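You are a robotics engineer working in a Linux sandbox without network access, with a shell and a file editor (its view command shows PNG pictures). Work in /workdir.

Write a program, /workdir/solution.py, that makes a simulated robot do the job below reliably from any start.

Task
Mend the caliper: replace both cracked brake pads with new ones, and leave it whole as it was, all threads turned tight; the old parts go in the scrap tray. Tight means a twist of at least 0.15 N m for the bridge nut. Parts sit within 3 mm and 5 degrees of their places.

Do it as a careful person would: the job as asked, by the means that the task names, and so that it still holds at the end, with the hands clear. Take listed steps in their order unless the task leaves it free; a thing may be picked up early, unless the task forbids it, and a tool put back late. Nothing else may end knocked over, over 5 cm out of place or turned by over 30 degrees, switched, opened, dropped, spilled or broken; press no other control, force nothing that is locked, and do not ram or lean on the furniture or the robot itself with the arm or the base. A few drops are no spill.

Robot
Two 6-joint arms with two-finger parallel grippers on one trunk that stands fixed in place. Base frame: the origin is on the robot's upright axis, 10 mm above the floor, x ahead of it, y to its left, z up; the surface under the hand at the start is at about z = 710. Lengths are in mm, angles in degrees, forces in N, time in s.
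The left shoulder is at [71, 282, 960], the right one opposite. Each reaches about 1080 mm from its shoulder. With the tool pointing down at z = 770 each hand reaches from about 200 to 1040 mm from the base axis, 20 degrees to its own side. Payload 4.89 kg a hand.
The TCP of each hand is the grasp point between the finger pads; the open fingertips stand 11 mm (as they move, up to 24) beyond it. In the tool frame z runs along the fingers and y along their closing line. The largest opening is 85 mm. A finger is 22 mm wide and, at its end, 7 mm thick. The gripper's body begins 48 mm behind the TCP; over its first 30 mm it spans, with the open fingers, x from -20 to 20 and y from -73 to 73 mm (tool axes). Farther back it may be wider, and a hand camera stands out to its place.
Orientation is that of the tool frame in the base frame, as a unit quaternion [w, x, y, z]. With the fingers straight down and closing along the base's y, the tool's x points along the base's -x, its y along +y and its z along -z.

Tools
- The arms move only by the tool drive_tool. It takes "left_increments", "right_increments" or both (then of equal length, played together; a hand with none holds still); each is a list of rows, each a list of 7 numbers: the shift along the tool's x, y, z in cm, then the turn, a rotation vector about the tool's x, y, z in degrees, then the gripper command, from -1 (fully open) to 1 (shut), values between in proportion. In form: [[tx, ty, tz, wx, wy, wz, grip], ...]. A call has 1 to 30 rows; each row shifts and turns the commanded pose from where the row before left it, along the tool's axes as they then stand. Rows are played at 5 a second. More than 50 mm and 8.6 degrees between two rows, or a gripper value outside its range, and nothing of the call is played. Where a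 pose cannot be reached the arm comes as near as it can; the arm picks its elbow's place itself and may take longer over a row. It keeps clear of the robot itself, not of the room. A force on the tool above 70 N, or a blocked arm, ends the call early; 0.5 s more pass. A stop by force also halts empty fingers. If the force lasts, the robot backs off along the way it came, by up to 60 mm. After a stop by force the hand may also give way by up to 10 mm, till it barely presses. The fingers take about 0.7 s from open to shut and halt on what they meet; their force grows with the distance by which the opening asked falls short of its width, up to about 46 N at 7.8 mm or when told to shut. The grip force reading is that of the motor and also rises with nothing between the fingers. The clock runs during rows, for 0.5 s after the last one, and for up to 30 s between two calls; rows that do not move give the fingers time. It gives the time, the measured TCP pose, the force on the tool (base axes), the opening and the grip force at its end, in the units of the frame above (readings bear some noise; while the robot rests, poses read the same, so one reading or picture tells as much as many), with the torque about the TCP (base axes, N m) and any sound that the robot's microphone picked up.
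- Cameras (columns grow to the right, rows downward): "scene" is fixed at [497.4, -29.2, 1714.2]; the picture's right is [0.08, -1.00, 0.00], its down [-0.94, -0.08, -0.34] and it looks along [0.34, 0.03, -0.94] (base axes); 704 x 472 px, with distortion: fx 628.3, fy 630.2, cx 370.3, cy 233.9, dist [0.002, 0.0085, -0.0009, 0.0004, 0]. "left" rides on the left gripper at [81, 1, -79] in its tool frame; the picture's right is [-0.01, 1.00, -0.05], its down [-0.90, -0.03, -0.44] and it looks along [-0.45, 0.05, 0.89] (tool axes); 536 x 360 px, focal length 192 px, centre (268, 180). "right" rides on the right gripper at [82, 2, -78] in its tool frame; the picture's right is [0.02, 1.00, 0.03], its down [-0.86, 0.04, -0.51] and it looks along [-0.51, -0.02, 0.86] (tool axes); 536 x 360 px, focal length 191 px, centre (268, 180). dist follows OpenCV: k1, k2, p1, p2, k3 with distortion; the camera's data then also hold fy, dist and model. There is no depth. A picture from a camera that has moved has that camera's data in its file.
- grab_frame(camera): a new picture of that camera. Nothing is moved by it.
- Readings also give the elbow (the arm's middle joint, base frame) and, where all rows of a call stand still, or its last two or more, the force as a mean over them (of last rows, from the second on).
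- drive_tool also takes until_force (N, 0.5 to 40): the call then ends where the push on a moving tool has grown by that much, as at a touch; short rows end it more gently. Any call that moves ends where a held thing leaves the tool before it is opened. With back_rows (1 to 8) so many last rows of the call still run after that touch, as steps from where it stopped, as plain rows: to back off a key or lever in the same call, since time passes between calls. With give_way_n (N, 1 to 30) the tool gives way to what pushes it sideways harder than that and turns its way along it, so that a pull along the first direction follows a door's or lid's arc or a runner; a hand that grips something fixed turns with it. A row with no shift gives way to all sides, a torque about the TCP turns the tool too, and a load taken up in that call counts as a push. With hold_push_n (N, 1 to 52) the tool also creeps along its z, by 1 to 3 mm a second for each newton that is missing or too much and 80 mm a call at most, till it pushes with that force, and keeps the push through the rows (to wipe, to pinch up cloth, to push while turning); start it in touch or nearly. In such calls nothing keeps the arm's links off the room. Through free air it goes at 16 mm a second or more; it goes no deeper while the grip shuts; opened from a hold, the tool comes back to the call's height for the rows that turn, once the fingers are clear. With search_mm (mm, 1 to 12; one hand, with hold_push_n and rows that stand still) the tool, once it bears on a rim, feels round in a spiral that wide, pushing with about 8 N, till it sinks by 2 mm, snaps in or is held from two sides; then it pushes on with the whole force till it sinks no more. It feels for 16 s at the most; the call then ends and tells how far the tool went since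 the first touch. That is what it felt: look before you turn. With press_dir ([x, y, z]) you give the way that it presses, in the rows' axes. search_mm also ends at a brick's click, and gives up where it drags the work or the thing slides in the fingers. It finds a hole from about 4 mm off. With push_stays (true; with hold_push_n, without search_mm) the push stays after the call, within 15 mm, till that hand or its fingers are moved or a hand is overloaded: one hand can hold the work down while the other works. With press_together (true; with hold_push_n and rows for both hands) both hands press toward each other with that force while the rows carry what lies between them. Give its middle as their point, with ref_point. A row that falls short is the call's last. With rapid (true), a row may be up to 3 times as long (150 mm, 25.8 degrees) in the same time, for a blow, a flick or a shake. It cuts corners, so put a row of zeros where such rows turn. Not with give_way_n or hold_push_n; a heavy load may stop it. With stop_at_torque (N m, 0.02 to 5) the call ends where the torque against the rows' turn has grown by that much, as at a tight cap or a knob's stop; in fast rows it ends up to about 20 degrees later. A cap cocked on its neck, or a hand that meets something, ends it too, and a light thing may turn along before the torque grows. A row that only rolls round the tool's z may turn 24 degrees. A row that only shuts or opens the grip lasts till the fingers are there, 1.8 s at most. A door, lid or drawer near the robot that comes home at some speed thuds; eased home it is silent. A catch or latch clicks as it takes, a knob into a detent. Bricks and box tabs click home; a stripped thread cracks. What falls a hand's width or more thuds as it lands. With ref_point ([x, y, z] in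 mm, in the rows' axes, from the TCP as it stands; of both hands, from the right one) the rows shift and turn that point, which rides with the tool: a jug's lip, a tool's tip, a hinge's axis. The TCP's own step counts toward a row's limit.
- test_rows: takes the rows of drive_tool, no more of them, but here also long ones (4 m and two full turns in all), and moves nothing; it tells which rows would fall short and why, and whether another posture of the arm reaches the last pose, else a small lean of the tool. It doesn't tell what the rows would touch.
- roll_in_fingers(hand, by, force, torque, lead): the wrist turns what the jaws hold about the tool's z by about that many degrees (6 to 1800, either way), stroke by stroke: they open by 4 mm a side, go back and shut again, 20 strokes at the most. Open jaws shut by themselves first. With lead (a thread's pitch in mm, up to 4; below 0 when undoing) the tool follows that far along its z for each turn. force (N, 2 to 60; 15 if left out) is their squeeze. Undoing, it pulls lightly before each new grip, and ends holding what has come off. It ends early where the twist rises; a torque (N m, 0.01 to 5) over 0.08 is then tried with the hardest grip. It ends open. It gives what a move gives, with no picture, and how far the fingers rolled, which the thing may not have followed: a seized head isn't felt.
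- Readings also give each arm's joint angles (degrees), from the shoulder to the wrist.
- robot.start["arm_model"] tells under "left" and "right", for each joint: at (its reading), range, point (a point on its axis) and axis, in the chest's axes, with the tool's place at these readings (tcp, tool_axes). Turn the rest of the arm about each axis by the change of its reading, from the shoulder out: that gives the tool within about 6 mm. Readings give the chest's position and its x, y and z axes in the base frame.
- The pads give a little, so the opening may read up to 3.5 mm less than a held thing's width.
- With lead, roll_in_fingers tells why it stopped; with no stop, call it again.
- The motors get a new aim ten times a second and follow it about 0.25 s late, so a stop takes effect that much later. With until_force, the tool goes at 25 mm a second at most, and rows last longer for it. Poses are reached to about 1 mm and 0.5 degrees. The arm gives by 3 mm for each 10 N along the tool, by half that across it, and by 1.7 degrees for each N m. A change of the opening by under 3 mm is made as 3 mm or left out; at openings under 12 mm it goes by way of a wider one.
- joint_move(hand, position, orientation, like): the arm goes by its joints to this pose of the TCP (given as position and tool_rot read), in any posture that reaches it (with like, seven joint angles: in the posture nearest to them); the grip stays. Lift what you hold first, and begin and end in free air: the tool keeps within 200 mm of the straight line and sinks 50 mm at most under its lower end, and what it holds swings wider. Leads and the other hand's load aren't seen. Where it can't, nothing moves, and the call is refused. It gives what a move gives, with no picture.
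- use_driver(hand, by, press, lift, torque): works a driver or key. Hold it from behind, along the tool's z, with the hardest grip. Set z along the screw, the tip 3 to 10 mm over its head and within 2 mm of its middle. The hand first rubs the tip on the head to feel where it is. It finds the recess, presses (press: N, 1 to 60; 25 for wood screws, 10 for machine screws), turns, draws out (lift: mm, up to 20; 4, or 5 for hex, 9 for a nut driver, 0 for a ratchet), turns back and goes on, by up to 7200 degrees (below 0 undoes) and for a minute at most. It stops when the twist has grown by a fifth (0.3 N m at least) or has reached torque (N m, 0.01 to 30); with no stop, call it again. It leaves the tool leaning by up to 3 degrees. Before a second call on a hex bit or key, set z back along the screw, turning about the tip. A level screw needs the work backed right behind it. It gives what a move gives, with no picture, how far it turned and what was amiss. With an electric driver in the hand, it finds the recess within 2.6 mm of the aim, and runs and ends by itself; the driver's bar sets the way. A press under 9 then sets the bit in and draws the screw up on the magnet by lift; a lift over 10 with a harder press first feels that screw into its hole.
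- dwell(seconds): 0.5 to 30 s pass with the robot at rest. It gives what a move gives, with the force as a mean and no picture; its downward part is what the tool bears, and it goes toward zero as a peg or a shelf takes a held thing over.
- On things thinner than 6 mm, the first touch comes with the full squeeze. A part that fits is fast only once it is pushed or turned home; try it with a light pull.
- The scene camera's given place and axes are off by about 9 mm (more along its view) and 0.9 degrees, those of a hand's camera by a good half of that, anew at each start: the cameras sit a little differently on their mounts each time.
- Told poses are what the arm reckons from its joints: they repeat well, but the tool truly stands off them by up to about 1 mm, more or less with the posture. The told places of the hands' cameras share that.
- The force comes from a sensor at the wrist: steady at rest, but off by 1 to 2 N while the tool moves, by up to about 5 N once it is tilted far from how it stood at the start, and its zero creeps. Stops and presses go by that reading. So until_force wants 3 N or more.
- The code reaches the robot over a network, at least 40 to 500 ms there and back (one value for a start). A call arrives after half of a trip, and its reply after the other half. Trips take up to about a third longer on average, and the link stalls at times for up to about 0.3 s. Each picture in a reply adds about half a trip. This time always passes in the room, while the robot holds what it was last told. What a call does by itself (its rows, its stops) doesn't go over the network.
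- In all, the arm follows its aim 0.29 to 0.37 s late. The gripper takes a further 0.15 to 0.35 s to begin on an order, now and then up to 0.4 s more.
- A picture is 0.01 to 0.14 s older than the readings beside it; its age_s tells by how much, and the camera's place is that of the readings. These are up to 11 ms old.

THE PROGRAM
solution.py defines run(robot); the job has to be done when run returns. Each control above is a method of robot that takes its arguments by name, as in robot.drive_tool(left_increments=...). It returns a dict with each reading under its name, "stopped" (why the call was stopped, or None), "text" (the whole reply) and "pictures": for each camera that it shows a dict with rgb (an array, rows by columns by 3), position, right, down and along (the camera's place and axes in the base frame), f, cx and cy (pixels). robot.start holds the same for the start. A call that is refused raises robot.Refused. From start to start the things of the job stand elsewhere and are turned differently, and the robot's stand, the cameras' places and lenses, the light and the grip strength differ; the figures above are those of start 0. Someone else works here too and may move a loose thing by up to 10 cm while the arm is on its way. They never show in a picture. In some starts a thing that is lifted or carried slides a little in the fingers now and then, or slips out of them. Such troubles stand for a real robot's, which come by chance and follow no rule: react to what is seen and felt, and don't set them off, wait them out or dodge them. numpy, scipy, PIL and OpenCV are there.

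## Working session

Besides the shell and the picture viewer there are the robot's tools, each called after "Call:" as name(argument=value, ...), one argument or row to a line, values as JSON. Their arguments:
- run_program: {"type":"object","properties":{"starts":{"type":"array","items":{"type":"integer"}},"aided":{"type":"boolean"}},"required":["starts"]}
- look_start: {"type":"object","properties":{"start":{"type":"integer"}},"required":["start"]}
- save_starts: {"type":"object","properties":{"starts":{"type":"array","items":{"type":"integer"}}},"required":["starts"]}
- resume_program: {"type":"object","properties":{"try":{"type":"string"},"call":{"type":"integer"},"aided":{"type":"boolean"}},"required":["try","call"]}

Start 0 reads:
clock: 0.0
left_position: [648.2, 332.9, 971.9]
left_tool_rot: [0.0, 0.0, 1.0, 0.0]
left_ft_force: [-0.1, 0.2, 0.3]
left_moment: [-0.02, -0.02, 0.0]
left_width: 85.2
left_finger_force: 0.1
left_joint angles: [-4.6, 16.2, 0.0, 97.0, 113.2, 90.0, -4.6]
left_elbow: [178.9, 422.9, 1368.0]
right_position: [609.5, -222.3, 1062.4]
right_tool_rot: [0.0, 0.0, 1.0, 0.0]
right_ft_force: [-0.2, -0.1, 0.2]
right_moment: [0.01, -0.02, 0.01]
right_width: 85.2
right_finger_force: 0.1
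right_joint angles: [6.5, 11.3, 0.0, 89.3, 100.6, 90.0, 6.5]
right_elbow: [142.0, -404.0, 1377.2]
chest position: [0.1, -0.0, 959.9]
chest axes: [[1.0, -0.0004, 0.0], [0.0004, 1.0, 0.0], [0.0, 0.0, 1.0]]
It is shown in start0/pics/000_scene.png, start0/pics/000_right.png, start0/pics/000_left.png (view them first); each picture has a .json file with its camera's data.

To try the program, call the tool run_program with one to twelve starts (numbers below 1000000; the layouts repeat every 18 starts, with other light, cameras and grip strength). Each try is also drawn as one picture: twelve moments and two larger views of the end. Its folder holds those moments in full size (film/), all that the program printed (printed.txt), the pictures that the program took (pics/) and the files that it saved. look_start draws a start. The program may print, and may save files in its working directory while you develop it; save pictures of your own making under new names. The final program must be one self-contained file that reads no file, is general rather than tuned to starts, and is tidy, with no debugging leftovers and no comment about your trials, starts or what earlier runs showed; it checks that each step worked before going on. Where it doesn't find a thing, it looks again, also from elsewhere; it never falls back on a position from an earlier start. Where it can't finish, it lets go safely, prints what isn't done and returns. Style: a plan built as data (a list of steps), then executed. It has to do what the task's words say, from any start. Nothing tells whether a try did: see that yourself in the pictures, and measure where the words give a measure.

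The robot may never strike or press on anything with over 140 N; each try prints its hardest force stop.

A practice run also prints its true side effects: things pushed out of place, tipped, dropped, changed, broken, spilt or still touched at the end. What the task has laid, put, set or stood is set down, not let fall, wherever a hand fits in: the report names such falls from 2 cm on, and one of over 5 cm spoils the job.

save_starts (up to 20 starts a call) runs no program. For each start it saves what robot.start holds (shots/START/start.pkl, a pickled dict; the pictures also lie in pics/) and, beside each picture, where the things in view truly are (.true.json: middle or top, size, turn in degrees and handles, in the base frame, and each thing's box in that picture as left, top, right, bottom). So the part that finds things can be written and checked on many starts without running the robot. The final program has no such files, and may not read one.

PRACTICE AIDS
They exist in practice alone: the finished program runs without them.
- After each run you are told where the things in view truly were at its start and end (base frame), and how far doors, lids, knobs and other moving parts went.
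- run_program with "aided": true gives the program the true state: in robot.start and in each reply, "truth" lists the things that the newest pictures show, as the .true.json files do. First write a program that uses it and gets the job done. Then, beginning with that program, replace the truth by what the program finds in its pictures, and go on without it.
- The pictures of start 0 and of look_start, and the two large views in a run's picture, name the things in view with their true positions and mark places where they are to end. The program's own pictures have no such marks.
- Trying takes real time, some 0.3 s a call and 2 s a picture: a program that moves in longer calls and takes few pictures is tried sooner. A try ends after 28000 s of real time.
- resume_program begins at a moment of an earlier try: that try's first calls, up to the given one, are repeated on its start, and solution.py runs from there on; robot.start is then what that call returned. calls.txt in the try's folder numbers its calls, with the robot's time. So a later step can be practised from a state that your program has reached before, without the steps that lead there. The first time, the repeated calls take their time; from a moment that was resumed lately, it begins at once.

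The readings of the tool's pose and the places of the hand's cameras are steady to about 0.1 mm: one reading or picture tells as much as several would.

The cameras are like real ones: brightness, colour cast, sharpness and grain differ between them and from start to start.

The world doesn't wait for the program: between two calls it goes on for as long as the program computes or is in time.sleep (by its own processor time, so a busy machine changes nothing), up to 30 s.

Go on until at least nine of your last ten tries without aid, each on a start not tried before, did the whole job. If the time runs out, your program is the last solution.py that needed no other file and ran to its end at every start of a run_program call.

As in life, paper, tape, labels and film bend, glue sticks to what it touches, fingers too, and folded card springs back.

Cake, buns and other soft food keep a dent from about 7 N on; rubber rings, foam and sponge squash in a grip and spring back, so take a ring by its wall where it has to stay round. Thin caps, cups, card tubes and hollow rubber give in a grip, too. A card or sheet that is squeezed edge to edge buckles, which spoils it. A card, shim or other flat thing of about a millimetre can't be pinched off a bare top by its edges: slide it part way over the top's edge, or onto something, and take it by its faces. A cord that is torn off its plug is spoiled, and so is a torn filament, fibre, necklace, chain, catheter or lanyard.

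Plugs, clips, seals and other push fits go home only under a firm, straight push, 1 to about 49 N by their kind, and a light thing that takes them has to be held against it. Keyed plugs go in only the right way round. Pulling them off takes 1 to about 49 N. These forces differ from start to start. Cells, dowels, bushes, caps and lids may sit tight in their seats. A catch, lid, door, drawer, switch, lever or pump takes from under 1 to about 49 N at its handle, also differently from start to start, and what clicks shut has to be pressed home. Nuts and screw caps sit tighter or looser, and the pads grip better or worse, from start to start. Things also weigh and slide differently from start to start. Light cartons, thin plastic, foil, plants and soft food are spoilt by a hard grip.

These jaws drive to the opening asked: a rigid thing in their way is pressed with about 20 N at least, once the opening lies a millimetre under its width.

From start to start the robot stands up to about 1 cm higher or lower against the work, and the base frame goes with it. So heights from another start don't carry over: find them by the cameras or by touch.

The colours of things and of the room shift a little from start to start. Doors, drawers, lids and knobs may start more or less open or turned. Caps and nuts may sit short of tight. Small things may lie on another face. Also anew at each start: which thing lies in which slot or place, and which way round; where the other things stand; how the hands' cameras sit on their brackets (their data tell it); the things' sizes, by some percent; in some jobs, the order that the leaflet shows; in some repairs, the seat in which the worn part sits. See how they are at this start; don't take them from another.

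```bash
cd /workdir && ls -laR . | head -50 && cat start0/pics/*.json
```

```text
.:
total 16
drwxr-xr-x  4 agent agent 4096 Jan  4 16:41 .
drwxr-xr-x 22 root  root  4096 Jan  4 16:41 ..
drwxr-xr-x  2 agent agent 4096 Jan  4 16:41 pics
drwxr-xr-x  3 agent agent 4096 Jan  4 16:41 start0

./pics:
total 8
drwxr-xr-x 2 agent agent 4096 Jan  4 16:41 .
drwxr-xr-x 4 agent agent 4096 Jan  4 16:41 ..

./start0:
total 12
drwxr-xr-x 3 agent agent 4096 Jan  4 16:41 .
drwxr-xr-x 4 agent agent 4096 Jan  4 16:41 ..
drwxr-xr-x 2 agent agent 4096 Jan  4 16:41 pics

./start0/pics:
total 1076
drwxr-xr-x 2 agent agent   4096 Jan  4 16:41 .
drwxr-xr-x 3 agent agent   4096 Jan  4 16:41 ..
-rw-r--r-- 1 agent agent    195 Jan  1  1970 000_left.json
-rw-r--r-- 1 agent agent 258736 Jan  1  1970 000_left.png
-rw-r--r-- 1 agent agent    198 Jan  1  1970 000_right.json
-rw-r--r-- 1 agent agent 281454 Jan  1  1970 000_right.png
-rw-r--r-- 1 agent agent    271 Jan  1  1970 000_scene.json
-rw-r--r-- 1 agent agent 535921 Jan  1  1970 000_scene.png
{"position": [567.6, 334.8, 1051.5], "right": [0.0065, 0.9985, 0.0542], "down": [0.8955, -0.0299, 0.4441], "along": [0.445, 0.0457, -0.8943], "f": 192.1, "cx": 268.0, "cy": 180.0, "age_s": 0.027}{"position": [527.0, -220.5, 1141.5], "right": [-0.0213, 0.9992, -0.032], "down": [0.8623, 0.0346, 0.5053], "along": [0.5059, -0.0168, -0.8624], "f": 190.8, "cx": 268.0, "cy": 180.0, "age_s": 0.048}{"position": [497.4, -29.2, 1714.2], "right": [0.0833, -0.9965, 0.0], "down": [-0.9367, -0.0783, -0.3413], "along": [0.3401, 0.0284, -0.94], "f": 628.3, "cx": 370.3, "cy": 233.9, "fy": 630.2, "dist": [0.002, 0.0085, -0.0009, 0.0004, 0], "model": "radial", "age_s": 0.065}
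```

View /workdir/start0/pics/000_scene.png

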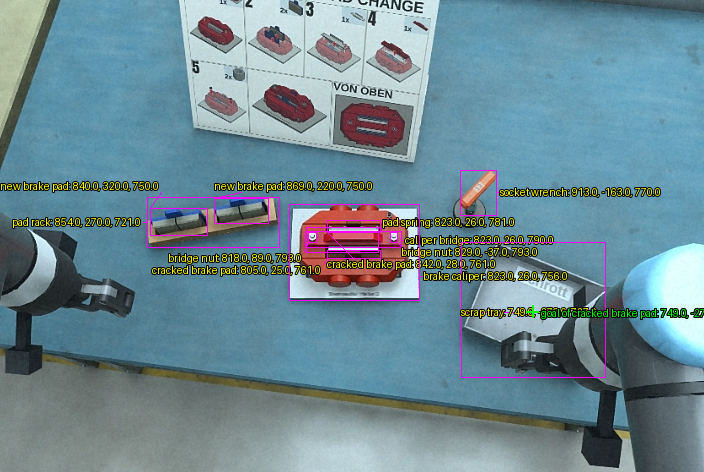

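View /workdir/start0/pics/000_right.png

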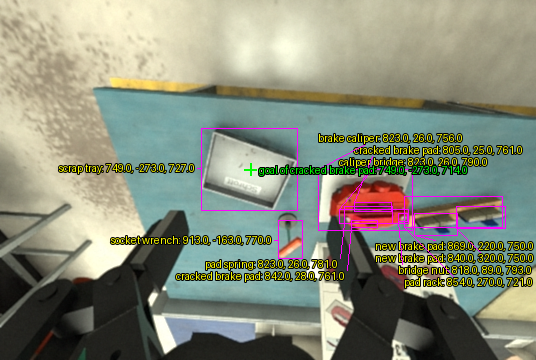

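View /workdir/start0/pics/000_left.png

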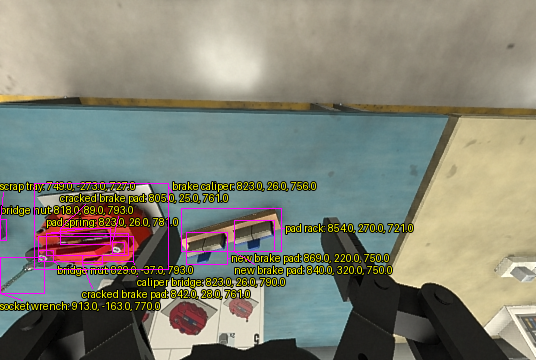

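Call:
save_starts(
  starts=[0,1,2,3,4,5,6,7,8,9,10,11,12,13,14,15,16,17],
)

```text
shots/0: start.pkl, pics/000_scene.true.json, pics/000_right.true.json, pics/000_left.true.json
shots/1: start.pkl, pics/000_scene.true.json, pics/000_right.true.json, pics/000_left.true.json
shots/2: start.pkl, pics/000_scene.true.json, pics/000_right.true.json, pics/000_left.true.json
shots/3: start.pkl, pics/000_scene.true.json, pics/000_right.true.json, pics/000_left.true.json
shots/4: start.pkl, pics/000_scene.true.json, pics/000_right.true.json, pics/000_left.true.json
shots/5: start.pkl, pics/000_scene.true.json, pics/000_right.true.json, pics/000_left.true.json
shots/6: start.pkl, pics/000_scene.true.json, pics/000_right.true.json, pics/000_left.true.json
shots/7: start.pkl, pics/000_scene.true.json, pics/000_right.true.json, pics/000_left.true.json
shots/8: start.pkl, pics/000_scene.true.json, pics/000_right.true.json, pics/000_left.true.json
shots/9: start.pkl, pics/000_scene.true.json, pics/000_right.true.json, pics/000_left.true.json
shots/10: start.pkl, pics/000_scene.true.json, pics/000_right.true.json, pics/000_left.true.json
shots/11: start.pkl, pics/000_scene.true.json, pics/000_right.true.json, pics/000_left.true.json
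shots/12: start.pkl, pics/000_scene.true.json, pics/000_right.true.json, pics/000_left.true.json
shots/13: start.pkl, pics/000_scene.true.json, pics/000_right.true.json, pics/000_left.true.json
shots/14: start.pkl, pics/000_scene.true.json, pics/000_right.true.json, pics/000_left.true.json
shots/15: start.pkl, pics/000_scene.true.json, pics/000_right.true.json, pics/000_left.true.json
shots/16: start.pkl, pics/000_scene.true.json, pics/000_right.true.json, pics/000_left.true.json
shots/17: start.pkl, pics/000_scene.true.json, pics/000_right.true.json, pics/000_left.true.json
```

```bash
cd /workdir && ls -R shots | head -40; cat shots/0/pics/*scene*.true.json; nproc; free -g; python3 -c "import cv2, scipy, numpy; print(cv2.__version__, scipy.__version__, numpy.__version__)"; pip list 2>/dev/null
```

```text
shots:
0
1
10
11
12
13
14
15
16
17
2
3
4
5
6
7
8
9

shots/0:
pics
start.pkl

shots/0/pics:
000_left.json
000_left.png
000_left.true.json
000_right.json
000_right.png
000_right.true.json
000_scene.json
000_scene.png
000_scene.true.json

shots/1:
pics
start.pkl

shots/1/pics:
{"time_s": 0.0, "things": [{"name": "new brake pad", "centre": [869.0, 220.0, 750.0], "size": [84.0, 16.0, 69.0], "yaw": -74.0, "tilt": 0, "foot_top_z": [716.0, 785.0], "handles": [[874.0, 221.0, 775.0]], "box": [214, 198, 268, 223]}, {"name": "new brake pad", "centre": [840.0, 320.0, 750.0], "size": [84.0, 16.0, 69.0], "yaw": -74.0, "tilt": 0, "foot_top_z": [716.0, 785.0], "handles": [[845.0, 322.0, 775.0]], "box": [150, 208, 207, 235]}, {"name": "pad spring", "centre": [823.0, 26.0, 781.0], "size": [149.0, 39.0, 11.0], "yaw": -85.0, "tilt": 0, "foot_top_z": [775.0, 787.0], "box": [306, 227, 378, 252]}, {"name": "caliper bridge", "centre": [823.0, 26.0, 790.0], "size": [153.0, 20.0, 26.0], "yaw":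 -85.0, "tilt": 0, "foot_top_z": [777.0, 803.0], "box": [305, 231, 401, 247]}, {"name": "bridge nut", "centre": [818.0, 89.0, 793.0], "size": [12.0, 14.0, 10.0], "yaw": -85.0, "tilt": 0, "foot_top_z": [788.0, 798.0], "box": [308, 232, 316, 242]}, {"name": "bridge nut", "centre": [829.0, -37.0, 793.0], "size": [12.0, 14.0, 10.0], "yaw": -85.0, "tilt": 0, "foot_top_z": [788.0, 798.0], "box": [390, 232, 397, 242]}, {"name": "cracked brake pad", "centre": [842.0, 28.0, 761.0], "size": [84.0, 16.0, 69.0], "yaw": -85.0, "tilt": 0, "foot_top_z": [727.0, 796.0], "handles": [[848.0, 28.0, 787.0]], "box": [327, 220, 380, 232]}, {"name": "cracked brake pad", "centre": [805.0, 25.0, 761.0], "size": [84.0, 16.0, 69.0], "yaw": 95.0, "tilt": 0, "foot_top_z": [727.0, 796.0], "handles": [[799.0, 24.0, 787.0]], "box": [327, 250, 380, 258]}, {"name": "scrap tray", "top": [749.0, -273.0, 714.0], "size": [183.0, 142.0], "yaw": -109.0}, {"name": "pad rack", "centre": [854.0, 270.0, 721.0], "size": [214.0, 41.0, 22.0], "yaw": -74.0, "tilt": 0, "foot_top_z": [710.0, 733.0], "box": [147, 197, 279, 247]}, {"name": "scrap tray", "centre": [749.0, -273.0, 727.0], "size": [192.0, 152.0, 33.0], "yaw": -109.0, "tilt": 0, "foot_top_z": [710.0, 743.0], "box": [461, 242, 605, 377]}, {"name": "socket wrench", "centre": [913.0, -163.0, 770.0], "size": [75.0, 19.0, 99.0], "yaw": -39.0, "tilt": 0, "foot_top_z": [720.0, 819.0], "handles": [[913.0, -163.0, 810.0]], "box": [460, 170, 496, 215]}, {"name": "brake caliper", "centre": [823.0, 26.0, 756.0], "size": [214.0, 158.0, 91.0], "yaw": -85.0, "tilt": 0, "foot_top_z": [710.0, 801.0], "box": [289, 204, 419, 300]}]}2
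               total        used        free      shared  buff/cache   available
Mem:               3           0           3           0           0           3
Swap:              0           0           0
4.12.0 1.16.1 2.3.5
```

```bash
cd /workdir && mkdir -p dev && cat > dev/m.py <<'E'
import cv2, numpy as np, json, pickle
ims=[cv2.imread(f'shots/{i}/pics/000_scene.png') for i in range(18)]
for k in range(3):
    s=ims[k*6:k*6+6]
    cv2.imwrite(f'dev/m{k}.png',np.vstack([np.hstack(s[i*2:i*2+2]) for i in range(3)]))
for i in range(18):
    t=json.load(open(f'shots/{i}/pics/000_scene.true.json'))
    st=pickle.load(open(f'shots/{i}/start.pkl','rb'))
    print(i, st['left_position'], st['right_position'], st['pictures']['scene']['position'])
    for th in t['things']:
        if 'centre' in th: print('   ',th['name'],th['centre'],th['size'],th['yaw'],th['foot_top_z'],th.get('handles',''))
st=pickle.load(open(f'shots/0/start.pkl','rb'))
for k,v in st.items():
    if k!='pictures': print(k,v)
print({k:v for k,v in st['pictures']['scene'].items() if k!='rgb'})
E
python3 dev/m.py
```

```text
0 [648.2, 332.9, 971.9] [609.5, -222.3, 1062.4] [ 497.4  -29.2 1714.2]
    new brake pad [869.0, 220.0, 750.0] [84.0, 16.0, 69.0] -74.0 [716.0, 785.0] [[874.0, 221.0, 775.0]]
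    new brake pad [840.0, 320.0, 750.0] [84.0, 16.0, 69.0] -74.0 [716.0, 785.0] [[845.0, 322.0, 775.0]]
    pad spring [823.0, 26.0, 781.0] [149.0, 39.0, 11.0] -85.0 [775.0, 787.0] 
    caliper bridge [823.0, 26.0, 790.0] [153.0, 20.0, 26.0] -85.0 [777.0, 803.0] 
    bridge nut [818.0, 89.0, 793.0] [12.0, 14.0, 10.0] -85.0 [788.0, 798.0] 
    bridge nut [829.0, -37.0, 793.0] [12.0, 14.0, 10.0] -85.0 [788.0, 798.0] 
    cracked brake pad [842.0, 28.0, 761.0] [84.0, 16.0, 69.0] -85.0 [727.0, 796.0] [[848.0, 28.0, 787.0]]
    cracked brake pad [805.0, 25.0, 761.0] [84.0, 16.0, 69.0] 95.0 [727.0, 796.0] [[799.0, 24.0, 787.0]]
    pad rack [854.0, 270.0, 721.0] [214.0, 41.0, 22.0] -74.0 [710.0, 733.0] 
    scrap tray [749.0, -273.0, 727.0] [192.0, 152.0, 33.0] -109.0 [710.0, 743.0] 
    socket wrench [913.0, -163.0, 770.0] [75.0, 19.0, 99.0] -39.0 [720.0, 819.0] [[913.0, -163.0, 810.0]]
    brake caliper [823.0, 26.0, 756.0] [214.0, 158.0, 91.0] -85.0 [710.0, 801.0] 
1 [608.2, 304.4, 1002.8] [537.3, -159.9, 1024.2] [ 271.5 -590.4 1859.3]
    new brake pad [751.0, 340.0, 768.0] [85.0, 16.0, 70.0] 69.0 [733.0, 803.0] [[746.0, 342.0, 794.0]]
    new brake pad [789.0, 439.0, 768.0] [85.0, 16.0, 70.0] 69.0 [733.0, 803.0] [[784.0, 441.0, 794.0]]
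    pad spring [818.0, 73.0, 800.0] [152.0, 40.0, 11.0] -88.0 [794.0, 805.0] 
    caliper bridge [818.0, 73.0, 809.0] [156.0, 21.0, 27.0] -88.0 [795.0, 822.0] 
    bridge nut [815.0, 137.0, 812.0] [12.0, 14.0, 10.0] -88.0 [807.0, 817.0] 
    bridge nut [820.0, 8.0, 812.0] [12.0, 14.0, 10.0] -88.0 [807.0, 817.0] 
    cracked brake pad [837.0, 73.0, 780.0] [85.0, 16.0, 70.0] -88.0 [745.0, 815.0] [[843.0, 74.0, 805.0]]
    cracked brake pad [798.0, 72.0, 780.0] [85.0, 16.0, 70.0] 92.0 [745.0, 815.0] [[793.0, 72.0, 805.0]]
    pad rack [770.0, 391.0, 739.0] [218.0, 42.0, 23.0] -111.0 [727.0, 750.0] 
    scrap tray [783.0, -253.0, 744.0] [204.0, 149.0, 33.0] -97.0 [727.0, 760.0] 
    brake caliper [818.0, 73.0, 774.0] [218.0, 161.0, 93.0] -88.0 [727.0, 821.0] 
2 [618.6, 208.7, 1045.8] [686.7, -386.4, 1010.2] [ 668.6  601.5 1395.7]
    new brake pad [806.0, 131.0, 752.0] [87.0, 16.0, 71.0] 91.0 [716.0, 787.0] [[800.0, 131.0, 778.0]]
    new brake pad [804.0, 239.0, 752.0] [87.0, 16.0, 71.0] 91.0 [716.0, 787.0] [[798.0, 239.0, 778.0]]
    pad spring [804.0, -60.0, 783.0] [154.0, 40.0, 12.0] -90.0 [778.0, 789.0] 
    caliper bridge [804.0, -60.0, 793.0] [158.0, 21.0, 27.0] -90.0 [779.0, 806.0] 
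    bridge nut [804.0, 6.0, 796.0] [13.0, 14.0, 11.0] -90.0 [791.0, 801.0] 
    bridge nut [804.0, -125.0, 796.0] [13.0, 14.0, 11.0] -90.0 [791.0, 801.0] 
    cracked brake pad [824.0, -60.0, 763.0] [87.0, 16.0, 71.0] -90.0 [728.0, 799.0] [[830.0, -60.0, 789.0]]
    cracked brake pad [785.0, -60.0, 763.0] [87.0, 16.0, 71.0] 90.0 [728.0, 799.0] [[779.0, -60.0, 789.0]]
    scrap tray [742.0, -376.0, 728.0] [199.0, 148.0, 36.0] -98.0 [710.0, 746.0] 
    socket wrench [878.0, -290.0, 772.0] [77.0, 20.0, 102.0] -102.0 [721.0, 823.0] [[878.0, -290.0, 813.0]]
    wrench stand [878.0, -290.0, 722.0] [58.0, 58.0, 24.0] -102.0 [710.0, 734.0] 
    pad rack [805.0, 185.0, 722.0] [222.0, 42.0, 23.0] -89.0 [710.0, 733.0] 
    brake caliper [804.0, -60.0, 757.0] [222.0, 164.0, 94.0] -90.0 [710.0, 805.0] 
3 [623.5, 377.0, 977.0] [537.2, -159.3, 1044.8] [ 377.1    4.6 1713.3]
    new brake pad [633.0, 389.0, 754.0] [85.0, 16.0, 70.0] -52.0 [719.0, 789.0] [[637.0, 392.0, 779.0]]
    new brake pad [567.0, 472.0, 754.0] [85.0, 16.0, 70.0] -52.0 [719.0, 789.0] [[571.0, 475.0, 779.0]]
    pad spring [688.0, 133.0, 785.0] [152.0, 40.0, 11.0] -91.0 [779.0, 791.0] 
    caliper bridge [688.0, 133.0, 794.0] [155.0, 21.0, 27.0] -91.0 [781.0, 807.0] 
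    bridge nut [689.0, 197.0, 797.0] [12.0, 14.0, 10.0] -91.0 [792.0, 803.0] 
    bridge nut [687.0, 68.0, 797.0] [12.0, 14.0, 10.0] -91.0 [792.0, 803.0] 
    cracked brake pad [707.0, 132.0, 765.0] [85.0, 16.0, 70.0] -91.0 [730.0, 800.0] [[713.0, 132.0, 791.0]]
    cracked brake pad [669.0, 133.0, 765.0] [85.0, 16.0, 70.0] 89.0 [730.0, 800.0] [[663.0, 133.0, 791.0]]
    pad rack [600.0, 430.0, 725.0] [218.0, 42.0, 23.0] -52.0 [713.0, 736.0] 
    brake caliper [688.0, 133.0, 760.0] [218.0, 161.0, 93.0] -91.0 [713.0, 806.0] 
    scrap tray [690.0, -175.0, 731.0] [194.0, 146.0, 36.0] -70.0 [713.0, 749.0] 
    socket wrench [855.0, -133.0, 774.0] [76.0, 20.0, 100.0] -45.0 [724.0, 824.0] [[855.0, -133.0, 815.0]]
4 [544.5, 311.8, 1003.2] [590.7, -143.8, 1000.1] [ 543.6  513.9 1600.4]
    new brake pad [772.0, 291.0, 761.0] [84.0, 16.0, 69.0] -114.0 [726.0, 795.0] [[777.0, 288.0, 786.0]]
    new brake pad [815.0, 386.0, 761.0] [84.0, 16.0, 69.0] -114.0 [726.0, 795.0] [[820.0, 384.0, 786.0]]
    pad spring [767.0, 74.0, 792.0] [150.0, 39.0, 11.0] -76.0 [786.0, 797.0] 
    caliper bridge [767.0, 74.0, 800.0] [154.0, 21.0, 26.0] -76.0 [787.0, 814.0] 
    bridge nut [751.0, 136.0, 804.0] [12.0, 14.0, 10.0] -76.0 [799.0, 809.0] 
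    bridge nut [782.0, 12.0, 804.0] [12.0, 14.0, 10.0] -76.0 [799.0, 809.0] 
    cracked brake pad [785.0, 79.0, 772.0] [84.0, 16.0, 69.0] -76.0 [737.0, 807.0] [[790.0, 80.0, 797.0]]
    cracked brake pad [748.0, 70.0, 772.0] [84.0, 16.0, 69.0] 104.0 [737.0, 807.0] [[743.0, 68.0, 797.0]]
    scrap tray [720.0, -258.0, 738.0] [187.0, 152.0, 35.0] -88.0 [720.0, 755.0] 
    pad rack [793.0, 339.0, 732.0] [216.0, 41.0, 22.0] -114.0 [720.0, 743.0] 
    brake caliper [767.0, 74.0, 766.0] [216.0, 159.0, 92.0] -76.0 [720.0, 812.0] 
    socket wrench [899.0, 65.0, 780.0] [75.0, 19.0, 99.0] -113.0 [731.0, 830.0] [[899.0, 65.0, 821.0]]
5 [585.3, 130.9, 977.9] [590.0, -444.1, 1032.1] [ 554.   771.7 1699.2]
    new brake pad [762.0, 94.0, 757.0] [87.0, 16.0, 71.0] -122.0 [721.0, 792.0] [[767.0, 91.0, 783.0]]
    new brake pad [820.0, 186.0, 757.0] [87.0, 16.0, 71.0] -122.0 [721.0, 792.0] [[825.0, 183.0, 783.0]]
    pad spring [814.0, -173.0, 788.0] [154.0, 40.0, 12.0] -97.0 [783.0, 794.0] 
    caliper bridge [814.0, -173.0, 798.0] [158.0, 21.0, 27.0] -97.0 [784.0, 811.0] 
    bridge nut [822.0, -108.0, 801.0] [13.0, 14.0, 11.0] -97.0 [796.0, 806.0] 
    bridge nut [807.0, -238.0, 801.0] [13.0, 14.0, 11.0] -97.0 [796.0, 806.0] 
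    cracked brake pad [834.0, -175.0, 768.0] [87.0, 16.0, 71.0] -97.0 [732.0, 804.0] [[839.0, -176.0, 794.0]]
    cracked brake pad [795.0, -170.0, 768.0] [87.0, 16.0, 71.0] 83.0 [732.0, 804.0] [[789.0, -170.0, 794.0]]
    pad rack [791.0, 140.0, 727.0] [222.0, 42.0, 23.0] -122.0 [715.0, 738.0] 
    scrap tray [700.0, -485.0, 732.0] [192.0, 144.0, 34.0] -86.0 [715.0, 749.0] 
    brake caliper [814.0, -173.0, 762.0] [222.0, 164.0, 94.0] -97.0 [715.0, 810.0] 
6 [512.8, 419.2, 1061.6] [549.3, -112.9, 1047.0] [ 530.   832.1 1441.2]
    new brake pad [551.0, 383.0, 763.0] [86.0, 16.0, 71.0] -110.0 [728.0, 799.0] [[556.0, 381.0, 789.0]]
    new brake pad [587.0, 484.0, 763.0] [86.0, 16.0, 71.0] -110.0 [728.0, 799.0] [[593.0, 482.0, 789.0]]
    pad spring [671.0, 197.0, 795.0] [153.0, 40.0, 12.0] -71.0 [789.0, 800.0] 
    caliper bridge [671.0, 197.0, 804.0] [157.0, 21.0, 27.0] -71.0 [790.0, 817.0] 
    bridge nut [650.0, 259.0, 807.0] [12.0, 14.0, 11.0] -71.0 [802.0, 812.0] 
    bridge nut [691.0, 135.0, 807.0] [12.0, 14.0, 11.0] -71.0 [802.0, 812.0] 
    cracked brake pad [689.0, 203.0, 775.0] [86.0, 16.0, 71.0] -71.0 [739.0, 810.0] [[694.0, 205.0, 800.0]]
    cracked brake pad [652.0, 191.0, 775.0] [86.0, 16.0, 71.0] 109.0 [739.0, 810.0] [[647.0, 189.0, 800.0]]
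    pad rack [569.0, 433.0, 733.0] [221.0, 42.0, 23.0] -110.0 [722.0, 745.0] 
    scrap tray [666.0, -142.0, 740.0] [191.0, 144.0, 36.0] -80.0 [722.0, 757.0] 
    socket wrench [811.0, -64.0, 783.0] [77.0, 20.0, 102.0] -111.0 [732.0, 834.0] [[811.0, -64.0, 824.0]]
    brake caliper [671.0, 197.0, 769.0] [221.0, 163.0, 94.0] -71.0 [722.0, 816.0] 
    wrench stand [811.0, -64.0, 734.0] [58.0, 58.0, 24.0] -111.0 [722.0, 746.0] 
7 [627.2, 471.9, 1025.9] [537.6, -157.7, 1056.6] [ 245.7 -796.5 2176.8]
    new brake pad [680.0, 312.0, 768.0] [87.0, 17.0, 72.0] 100.0 [732.0, 804.0] [[675.0, 311.0, 794.0]]
    new brake pad [662.0, 419.0, 768.0] [87.0, 17.0, 72.0] 100.0 [732.0, 804.0] [[656.0, 418.0, 794.0]]
    pad spring [831.0, 147.0, 800.0] [155.0, 41.0, 12.0] -90.0 [794.0, 806.0] 
    caliper bridge [831.0, 147.0, 809.0] [159.0, 21.0, 27.0] -90.0 [796.0, 823.0] 
    bridge nut [831.0, 213.0, 812.0] [13.0, 15.0, 11.0] -90.0 [807.0, 818.0] 
    bridge nut [831.0, 81.0, 812.0] [13.0, 15.0, 11.0] -90.0 [807.0, 818.0] 
    cracked brake pad [851.0, 147.0, 779.0] [87.0, 17.0, 72.0] -90.0 [743.0, 815.0] [[857.0, 147.0, 806.0]]
    cracked brake pad [812.0, 147.0, 779.0] [87.0, 17.0, 72.0] 90.0 [743.0, 815.0] [[806.0, 147.0, 806.0]]
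    pad rack [670.0, 367.0, 738.0] [223.0, 43.0, 23.0] -80.0 [726.0, 749.0] 
    scrap tray [763.0, -173.0, 743.0] [189.0, 162.0, 34.0] -92.0 [726.0, 760.0] 
8 [557.9, 281.8, 987.2] [611.9, -186.5, 1078.8] [-243.6 -690.8 2089.6]
    new brake pad [600.0, 275.0, 756.0] [89.0, 17.0, 73.0] -81.0 [720.0, 793.0] [[606.0, 276.0, 783.0]]
    new brake pad [583.0, 384.0, 756.0] [89.0, 17.0, 73.0] -81.0 [720.0, 793.0] [[589.0, 385.0, 783.0]]
    pad spring [689.0, 38.0, 789.0] [158.0, 41.0, 12.0] -111.0 [783.0, 795.0] 
    caliper bridge [689.0, 38.0, 798.0] [162.0, 22.0, 28.0] -111.0 [784.0, 812.0] 
    bridge nut [712.0, 101.0, 802.0] [13.0, 15.0, 11.0] -111.0 [796.0, 807.0] 
    bridge nut [665.0, -25.0, 802.0] [13.0, 15.0, 11.0] -111.0 [796.0, 807.0] 
    cracked brake pad [707.0, 31.0, 768.0] [89.0, 17.0, 73.0] -111.0 [732.0, 805.0] [[713.0, 29.0, 795.0]]
    cracked brake pad [670.0, 45.0, 768.0] [89.0, 17.0, 73.0] 69.0 [732.0, 805.0] [[664.0, 47.0, 795.0]]
    pad rack [592.0, 330.0, 726.0] [227.0, 43.0, 24.0] -81.0 [714.0, 738.0] 
    scrap tray [638.0, -267.0, 731.0] [203.0, 144.0, 34.0] -75.0 [714.0, 748.0] 
    brake caliper [689.0, 38.0, 762.0] [227.0, 168.0, 97.0] -111.0 [714.0, 811.0] 
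    socket wrench [839.0, -43.0, 777.0] [79.0, 21.0, 105.0] -72.0 [725.0, 829.0] [[839.0, -43.0, 819.0]]
    wrench stand [839.0, -43.0, 726.0] [59.0, 59.0, 25.0] -72.0 [714.0, 739.0] 
9 [561.1, 357.1, 1024.8] [537.5, -156.7, 1070.9] [ 474.   -63.1 1791.1]
    new brake pad [768.0, 381.0, 756.0] [89.0, 17.0, 73.0] -106.0 [719.0, 792.0] [[773.0, 379.0, 782.0]]
    new brake pad [798.0, 487.0, 756.0] [89.0, 17.0, 73.0] -106.0 [719.0, 792.0] [[804.0, 485.0, 782.0]]
    pad spring [800.0, 70.0, 788.0] [158.0, 42.0, 12.0] -82.0 [782.0, 794.0] 
    caliper bridge [800.0, 70.0, 798.0] [162.0, 22.0, 28.0] -82.0 [784.0, 812.0] 
    bridge nut [791.0, 136.0, 801.0] [13.0, 15.0, 11.0] -82.0 [796.0, 807.0] 
    bridge nut [809.0, 3.0, 801.0] [13.0, 15.0, 11.0] -82.0 [796.0, 807.0] 
    cracked brake pad [819.0, 72.0, 767.0] [89.0, 17.0, 73.0] -82.0 [731.0, 804.0] [[825.0, 73.0, 794.0]]
    cracked brake pad [780.0, 67.0, 767.0] [89.0, 17.0, 73.0] 98.0 [731.0, 804.0] [[774.0, 66.0, 794.0]]
    pad rack [783.0, 434.0, 725.0] [227.0, 44.0, 24.0] -106.0 [713.0, 737.0] 
    scrap tray [768.0, -273.0, 731.0] [187.0, 151.0, 36.0] -78.0 [713.0, 749.0] 
    socket wrench [894.0, -134.0, 776.0] [79.0, 21.0, 105.0] -68.0 [724.0, 829.0] [[894.0, -134.0, 819.0]]
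10 [602.9, 505.7, 1038.8] [553.9, -83.8, 1084.1] [ 393.8  203.5 1761.2]
    new brake pad [707.0, 383.0, 767.0] [86.0, 16.0, 70.0] -54.0 [731.0, 802.0] [[712.0, 386.0, 792.0]]
    new brake pad [644.0, 469.0, 767.0] [86.0, 16.0, 70.0] -54.0 [731.0, 802.0] [[649.0, 472.0, 792.0]]
    pad spring [784.0, 177.0, 798.0] [152.0, 40.0, 11.0] -97.0 [792.0, 804.0] 
    caliper bridge [784.0, 177.0, 807.0] [156.0, 21.0, 27.0] -97.0 [794.0, 820.0] 
    bridge nut [791.0, 241.0, 810.0] [12.0, 14.0, 10.0] -97.0 [805.0, 816.0] 
    bridge nut [776.0, 113.0, 810.0] [12.0, 14.0, 10.0] -97.0 [805.0, 816.0] 
    cracked brake pad [803.0, 175.0, 778.0] [86.0, 16.0, 70.0] -97.0 [743.0, 813.0] [[808.0, 174.0, 804.0]]
    cracked brake pad [764.0, 180.0, 778.0] [86.0, 16.0, 70.0] 83.0 [743.0, 813.0] [[759.0, 180.0, 804.0]]
    pad rack [676.0, 426.0, 737.0] [219.0, 42.0, 23.0] -54.0 [726.0, 748.0] 
    socket wrench [826.0, -5.0, 787.0] [76.0, 20.0, 101.0] -66.0 [736.0, 837.0] [[826.0, -5.0, 827.0]]
    scrap tray [799.0, -186.0, 744.0] [200.0, 157.0, 36.0] -95.0 [726.0, 762.0] 
11 [531.2, 297.4, 999.0] [568.6, -202.1, 1006.7] [ 472.8  701.7 1390.2]
    new brake pad [841.0, 312.0, 766.0] [85.0, 16.0, 70.0] -33.0 [731.0, 801.0] [[844.0, 316.0, 791.0]]
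    new brake pad [753.0, 370.0, 766.0] [85.0, 16.0, 70.0] -33.0 [731.0, 801.0] [[756.0, 374.0, 791.0]]
    pad spring [801.0, 23.0, 797.0] [151.0, 40.0, 11.0] -79.0 [791.0, 803.0] 
    caliper bridge [801.0, 23.0, 806.0] [154.0, 21.0, 26.0] -79.0 [793.0, 819.0] 
    bridge nut [788.0, 86.0, 809.0] [12.0, 14.0, 10.0] -79.0 [804.0, 814.0] 
    bridge nut [814.0, -39.0, 809.0] [12.0, 14.0, 10.0] -79.0 [804.0, 814.0] 
    cracked brake pad [820.0, 27.0, 777.0] [85.0, 16.0, 70.0] -79.0 [742.0, 812.0] [[825.0, 28.0, 803.0]]
    cracked brake pad [782.0, 20.0, 777.0] [85.0, 16.0, 70.0] 101.0 [742.0, 812.0] [[777.0, 18.0, 803.0]]
    scrap tray [757.0, -306.0, 743.0] [195.0, 161.0, 34.0] -104.0 [725.0, 760.0] 
    pad rack [797.0, 341.0, 737.0] [216.0, 41.0, 23.0] -33.0 [725.0, 748.0] 
    socket wrench [893.0, -168.0, 786.0] [75.0, 20.0, 100.0] -53.0 [736.0, 836.0] [[893.0, -168.0, 826.0]]
    brake caliper [801.0, 23.0, 772.0] [216.0, 160.0, 92.0] -79.0 [725.0, 818.0] 
    wrench stand [893.0, -168.0, 737.0] [56.0, 56.0, 24.0] -53.0 [725.0, 749.0] 
12 [627.4, 235.8, 1076.7] [690.2, -386.4, 1039.1] [ 414.1 -112.8 1762.4]
    new brake pad [635.0, 253.0, 754.0] [91.0, 17.0, 75.0] 95.0 [716.0, 791.0] [[629.0, 253.0, 781.0]]
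    new brake pad [624.0, 366.0, 754.0] [91.0, 17.0, 75.0] 95.0 [716.0, 791.0] [[618.0, 365.0, 781.0]]
    pad spring [773.0, -12.0, 787.0] [161.0, 42.0, 12.0] -81.0 [781.0, 793.0] 
    caliper bridge [773.0, -12.0, 797.0] [165.0, 22.0, 28.0] -81.0 [782.0, 811.0] 
    bridge nut [763.0, 56.0, 800.0] [13.0, 15.0, 11.0] -81.0 [794.0, 806.0] 
    bridge nut [783.0, -80.0, 800.0] [13.0, 15.0, 11.0] -81.0 [794.0, 806.0] 
    cracked brake pad [793.0, -9.0, 766.0] [91.0, 17.0, 75.0] -81.0 [728.0, 803.0] [[799.0, -8.0, 793.0]]
    cracked brake pad [753.0, -15.0, 766.0] [91.0, 17.0, 75.0] 99.0 [728.0, 803.0] [[747.0, -16.0, 793.0]]
    socket wrench [868.0, -289.0, 775.0] [81.0, 21.0, 107.0] -124.0 [721.0, 828.0] [[868.0, -289.0, 818.0]]
    scrap tray [685.0, -351.0, 728.0] [193.0, 150.0, 36.0] -83.0 [710.0, 746.0] 
    pad rack [629.0, 309.0, 722.0] [232.0, 44.0, 24.0] -85.0 [710.0, 734.0] 
    wrench stand [868.0, -289.0, 723.0] [61.0, 61.0, 25.0] -124.0 [710.0, 735.0] 
    brake caliper [773.0, -12.0, 760.0] [232.0, 172.0, 99.0] -81.0 [710.0, 809.0] 
13 [466.1, 368.8, 1063.8] [552.1, -96.8, 1021.5] [ 268.4  811.2 1433. ]
    new brake pad [643.0, 454.0, 755.0] [90.0, 17.0, 74.0] 119.0 [718.0, 792.0] [[638.0, 451.0, 782.0]]
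    new brake pad [588.0, 553.0, 755.0] [90.0, 17.0, 74.0] 119.0 [718.0, 792.0] [[583.0, 550.0, 782.0]]
    pad spring [714.0, 147.0, 788.0] [161.0, 42.0, 12.0] -81.0 [782.0, 794.0] 
    caliper bridge [714.0, 147.0, 798.0] [165.0, 22.0, 28.0] -81.0 [784.0, 812.0] 
    bridge nut [703.0, 214.0, 801.0] [13.0, 15.0, 11.0] -81.0 [796.0, 807.0] 
    bridge nut [725.0, 79.0, 801.0] [13.0, 15.0, 11.0] -81.0 [796.0, 807.0] 
    cracked brake pad [734.0, 150.0, 767.0] [90.0, 17.0, 74.0] -81.0 [730.0, 804.0] [[740.0, 151.0, 794.0]]
    cracked brake pad [694.0, 143.0, 767.0] [90.0, 17.0, 74.0] 99.0 [730.0, 804.0] [[688.0, 142.0, 794.0]]
    scrap tray [710.0, -171.0, 731.0] [198.0, 141.0, 38.0] -79.0 [712.0, 749.0] 
    pad rack [615.0, 502.0, 724.0] [231.0, 44.0, 24.0] -61.0 [712.0, 736.0] 
    brake caliper [714.0, 147.0, 761.0] [231.0, 171.0, 99.0] -81.0 [712.0, 810.0] 
    socket wrench [912.0, 15.0, 776.0] [80.0, 21.0, 107.0] -129.0 [723.0, 829.0] [[912.0, 15.0, 819.0]]
14 [499.7, 329.7, 1010.6] [555.2, -75.9, 1065.5] [ 484.9  861.7 1340.3]
    new brake pad [767.0, 377.0, 760.0] [86.0, 16.0, 71.0] 102.0 [725.0, 795.0] [[762.0, 376.0, 786.0]]
    new brake pad [745.0, 482.0, 760.0] [86.0, 16.0, 71.0] 102.0 [725.0, 795.0] [[739.0, 481.0, 786.0]]
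    pad spring [695.0, 160.0, 792.0] [153.0, 40.0, 11.0] -96.0 [786.0, 797.0] 
    caliper bridge [695.0, 160.0, 801.0] [157.0, 21.0, 27.0] -96.0 [787.0, 814.0] 
    bridge nut [702.0, 225.0, 804.0] [12.0, 14.0, 11.0] -96.0 [799.0, 809.0] 
    bridge nut [688.0, 95.0, 804.0] [12.0, 14.0, 11.0] -96.0 [799.0, 809.0] 
    cracked brake pad [714.0, 158.0, 771.0] [86.0, 16.0, 71.0] -96.0 [736.0, 807.0] [[720.0, 157.0, 797.0]]
    cracked brake pad [676.0, 162.0, 771.0] [86.0, 16.0, 71.0] 84.0 [736.0, 807.0] [[670.0, 163.0, 797.0]]
    brake caliper [695.0, 160.0, 766.0] [220.0, 163.0, 94.0] -96.0 [719.0, 813.0] 
    scrap tray [669.0, -170.0, 736.0] [201.0, 150.0, 34.0] -88.0 [719.0, 753.0] 
    pad rack [755.0, 431.0, 730.0] [220.0, 42.0, 23.0] -78.0 [719.0, 742.0] 
    socket wrench [896.0, -81.0, 780.0] [76.0, 20.0, 101.0] -31.0 [729.0, 831.0] [[896.0, -81.0, 821.0]]
15 [532.4, 453.1, 1026.7] [638.3, -112.0, 1012.8] [ 674.6 -411.  1567.3]
    new brake pad [678.0, 467.0, 759.0] [84.0, 16.0, 69.0] -88.0 [725.0, 793.0] [[684.0, 468.0, 784.0]]
    new brake pad [675.0, 572.0, 759.0] [84.0, 16.0, 69.0] -88.0 [725.0, 793.0] [[680.0, 572.0, 784.0]]
    pad spring [848.0, 187.0, 790.0] [149.0, 39.0, 11.0] -77.0 [784.0, 795.0] 
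    caliper bridge [848.0, 187.0, 799.0] [153.0, 20.0, 26.0] -77.0 [786.0, 812.0] 
    bridge nut [834.0, 249.0, 802.0] [12.0, 14.0, 10.0] -77.0 [797.0, 807.0] 
    bridge nut [862.0, 125.0, 802.0] [12.0, 14.0, 10.0] -77.0 [797.0, 807.0] 
    cracked brake pad [866.0, 191.0, 770.0] [84.0, 16.0, 69.0] -77.0 [736.0, 805.0] [[872.0, 192.0, 795.0]]
    cracked brake pad [829.0, 183.0, 770.0] [84.0, 16.0, 69.0] 103.0 [736.0, 805.0] [[824.0, 182.0, 795.0]]
    scrap tray [816.0, -104.0, 738.0] [192.0, 152.0, 38.0] -69.0 [719.0, 757.0] 
    pad rack [676.0, 520.0, 730.0] [214.0, 41.0, 22.0] -88.0 [719.0, 741.0] 
    socket wrench [959.0, -32.0, 779.0] [74.0, 19.0, 99.0] -116.0 [729.0, 828.0] [[959.0, -32.0, 819.0]]
    wrench stand [959.0, -32.0, 731.0] [56.0, 56.0, 23.0] -116.0 [719.0, 742.0] 
16 [575.7, 378.1, 1052.7] [653.3, -169.0, 1010.2] [ 243.6 1267.1 1978.2]
    new brake pad [548.0, 319.0, 754.0] [85.0, 16.0, 70.0] -121.0 [719.0, 789.0] [[553.0, 316.0, 779.0]]
    new brake pad [603.0, 409.0, 754.0] [85.0, 16.0, 70.0] -121.0 [719.0, 789.0] [[608.0, 406.0, 779.0]]
    pad spring [732.0, 132.0, 785.0] [151.0, 40.0, 11.0] -79.0 [779.0, 790.0] 
    caliper bridge [732.0, 132.0, 794.0] [155.0, 21.0, 26.0] -79.0 [781.0, 807.0] 
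    bridge nut [719.0, 195.0, 797.0] [12.0, 14.0, 10.0] -79.0 [792.0, 802.0] 
    bridge nut [744.0, 69.0, 797.0] [12.0, 14.0, 10.0] -79.0 [792.0, 802.0] 
    cracked brake pad [750.0, 135.0, 765.0] [85.0, 16.0, 70.0] -79.0 [730.0, 800.0] [[756.0, 136.0, 790.0]]
    cracked brake pad [713.0, 128.0, 765.0] [85.0, 16.0, 70.0] 101.0 [730.0, 800.0] [[707.0, 127.0, 790.0]]
    socket wrench [741.0, -42.0, 774.0] [75.0, 20.0, 100.0] -76.0 [724.0, 823.0] [[741.0, -42.0, 814.0]]
    scrap tray [742.0, -229.0, 731.0] [199.0, 141.0, 35.0] -79.0 [713.0, 749.0] 
    wrench stand [741.0, -42.0, 725.0] [57.0, 57.0, 24.0] -76.0 [713.0, 737.0] 
    pad rack [575.0, 364.0, 724.0] [217.0, 41.0, 23.0] -121.0 [713.0, 736.0] 
    brake caliper [732.0, 132.0, 759.0] [217.0, 160.0, 92.0] -79.0 [713.0, 806.0] 
17 [534.1, 310.6, 1005.5] [597.5, -168.2, 1019.4] [ 906.8 -612.5 1478.3]
    new brake pad [665.0, 389.0, 765.0] [87.0, 16.0, 72.0] -116.0 [729.0, 801.0] [[671.0, 387.0, 791.0]]
    new brake pad [712.0, 487.0, 765.0] [87.0, 16.0, 72.0] -116.0 [729.0, 801.0] [[717.0, 485.0, 791.0]]
    pad spring [775.0, 102.0, 797.0] [155.0, 41.0, 12.0] -79.0 [791.0, 803.0] 
    caliper bridge [775.0, 102.0, 806.0] [159.0, 21.0, 27.0] -79.0 [793.0, 820.0] 
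    bridge nut [763.0, 167.0, 810.0] [13.0, 15.0, 11.0] -79.0 [804.0, 815.0] 
    bridge nut [788.0, 37.0, 810.0] [13.0, 15.0, 11.0] -79.0 [804.0, 815.0] 
    cracked brake pad [795.0, 106.0, 777.0] [87.0, 16.0, 72.0] -79.0 [741.0, 813.0] [[800.0, 107.0, 803.0]]
    cracked brake pad [756.0, 98.0, 777.0] [87.0, 16.0, 72.0] 101.0 [741.0, 813.0] [[750.0, 97.0, 803.0]]
    pad rack [689.0, 438.0, 735.0] [223.0, 43.0, 23.0] -116.0 [723.0, 747.0] 
    scrap tray [776.0, -240.0, 741.0] [186.0, 145.0, 35.0] -98.0 [724.0, 759.0] 
    brake caliper [775.0, 102.0, 771.0] [223.0, 165.0, 95.0] -79.0 [723.0, 818.0] 
    socket wrench [977.0, -76.0, 785.0] [77.0, 20.0, 103.0] 5.0 [734.0, 837.0] [[977.0, -76.0, 827.0]]
stopped None
text clock: 0.0
left_position: [648.2, 332.9, 971.9]
left_tool_rot: [0.0, 0.0, 1.0, 0.0]
left_ft_force: [-0.1, 0.2, 0.3]
left_moment: [-0.02, -0.02, 0.0]
left_width: 85.2
left_finger_force: 0.1
left_joint angles: [-4.6, 16.2, 0.0, 97.0, 113.2, 90.0, -4.6]
left_elbow: [178.9, 422.9, 1368.0]
right_position: [609.5, -222.3, 1062.4]
right_tool_rot: [0.0, 0.0, 1.0, 0.0]
right_ft_force: [-0.2, -0.1, 0.2]
right_moment: [0.01, -0.02, 0.01]
right_width: 85.2
right_finger_force: 0.1
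right_joint angles: [6.5, 11.3, 0.0, 89.3, 100.6, 90.0, 6.5]
right_elbow: [142.0, -404.0, 1377.2]
chest position: [0.1, -0.0, 959.9]
chest axes: [[1.0, -0.0004, 0.0], [0.0004, 1.0, 0.0], [0.0, 0.0, 1.0]]
clock 0.0
left_position [648.2, 332.9, 971.9]
left_tool_rot [0.0, 0.0, 1.0, 0.0]
left_ft_force [-0.1, 0.2, 0.3]
left_moment [-0.02, -0.02, 0.0]
left_width 85.2
left_finger_force 0.1
left_joint angles [-4.6, 16.2, 0.0, 97.0, 113.2, 90.0, -4.6]
left_elbow [178.9, 422.9, 1368.0]
right_position [609.5, -222.3, 1062.4]
right_tool_rot [0.0, 0.0, 1.0, 0.0]
right_ft_force [-0.2, -0.1, 0.2]
right_moment [0.01, -0.02, 0.01]
right_width 85.2
right_finger_force 0.1
right_joint angles [6.5, 11.3, 0.0, 89.3, 100.6, 90.0, 6.5]
right_elbow [142.0, -404.0, 1377.2]
chest position [0.1, -0.0, 959.9]
chest axes [[1.0, -0.0004, 0.0], [0.0004, 1.0, 0.0], [0.0, 0.0, 1.0]]
arm_model {'left': {'at': [-4.64, 16.2, 0.01, 96.99, 113.19, 89.99, -4.64], 'range': [[-170.0, 170.0], [-95.0, 112.0], [0.0, 0.0], [2.0, 164.0], [-66.0, 273.0], [-170.0, 170.0], [-175.0, 175.0]], 'point': [[60.0, 420.0, 0.0], [71.2, 282.5, 0.0], [71.2, 282.5, 0.0], [178.8, 422.6, 408.1], [537.9, 451.8, 253.7], [548.2, 325.2, 253.7], [647.9, 333.3, 153.7]], 'axis': [[0.0, 0.0, -1.0], [-0.0809, 0.9967, 0.0], [0.0, 0.0, 0.0], [-0.0809, 0.9967, 0.0], [0.0809, -0.9967, 0.0], [0.9967, 0.0809, -0.0001], [0.0001, 0.0001, 1.0]], 'slides': [False, False, False, False, False, False, False], 'tcp': [647.9, 333.2, 11.7], 'tool_axes': [[-1.0, 0.0, 0.0001], [0.0, 1.0, -0.0001], [-0.0001, -0.0001, -1.0]]}, 'right': {'at': [6.53, 11.33, 0.0, 89.28, 100.56, 89.98, 6.51], 'range': [[-170.0, 170.0], [-95.0, 112.0], [0.0, 0.0], [2.0, 164.0], [-66.0, 273.0], [-170.0, 170.0], [-175.0, 175.0]], 'point': [[60.0, -420.0, 0.0], [44.3, -282.9, 0.0], [44.3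, -282.9, 0.0], [142.2, -403.6, 416.7], [525.0, -359.8, 344.6], [510.5, -233.6, 344.6], [609.8, -222.2, 244.5]], 'axis': [[0.0, 0.0, 1.0], [-0.1136, 0.9935, 0.0], [0.0, 0.0, 0.0], [-0.1136, 0.9935, 0.0], [0.1136, -0.9935, 0.0], [-0.9935, -0.1136, 0.0008], [-0.0008, 0.0003, -1.0]], 'slides': [False, False, False, False, False, False, False], 'tcp': [609.7, -222.1, 102.5], 'tool_axes': [[-1.0, -0.0002, 0.0008], [-0.0002, 1.0, 0.0003], [-0.0008, 0.0003, -1.0]]}}
{'position': array([ 497.4,  -29.2, 1714.2]), 'right': array([ 0.0833, -0.9965,  0.    ]), 'down': array([-0.9367, -0.0783, -0.3413]), 'along': array([ 0.3401,  0.0284, -0.94  ]), 'f': 628.3, 'cx': 370.3, 'cy': 233.9, 'fy': 630.2, 'dist': array([ 0.002 ,  0.0085, -0.0009,  0.0004,  0.    ]), 'model': 'radial', 'age_s': 0.065}
```

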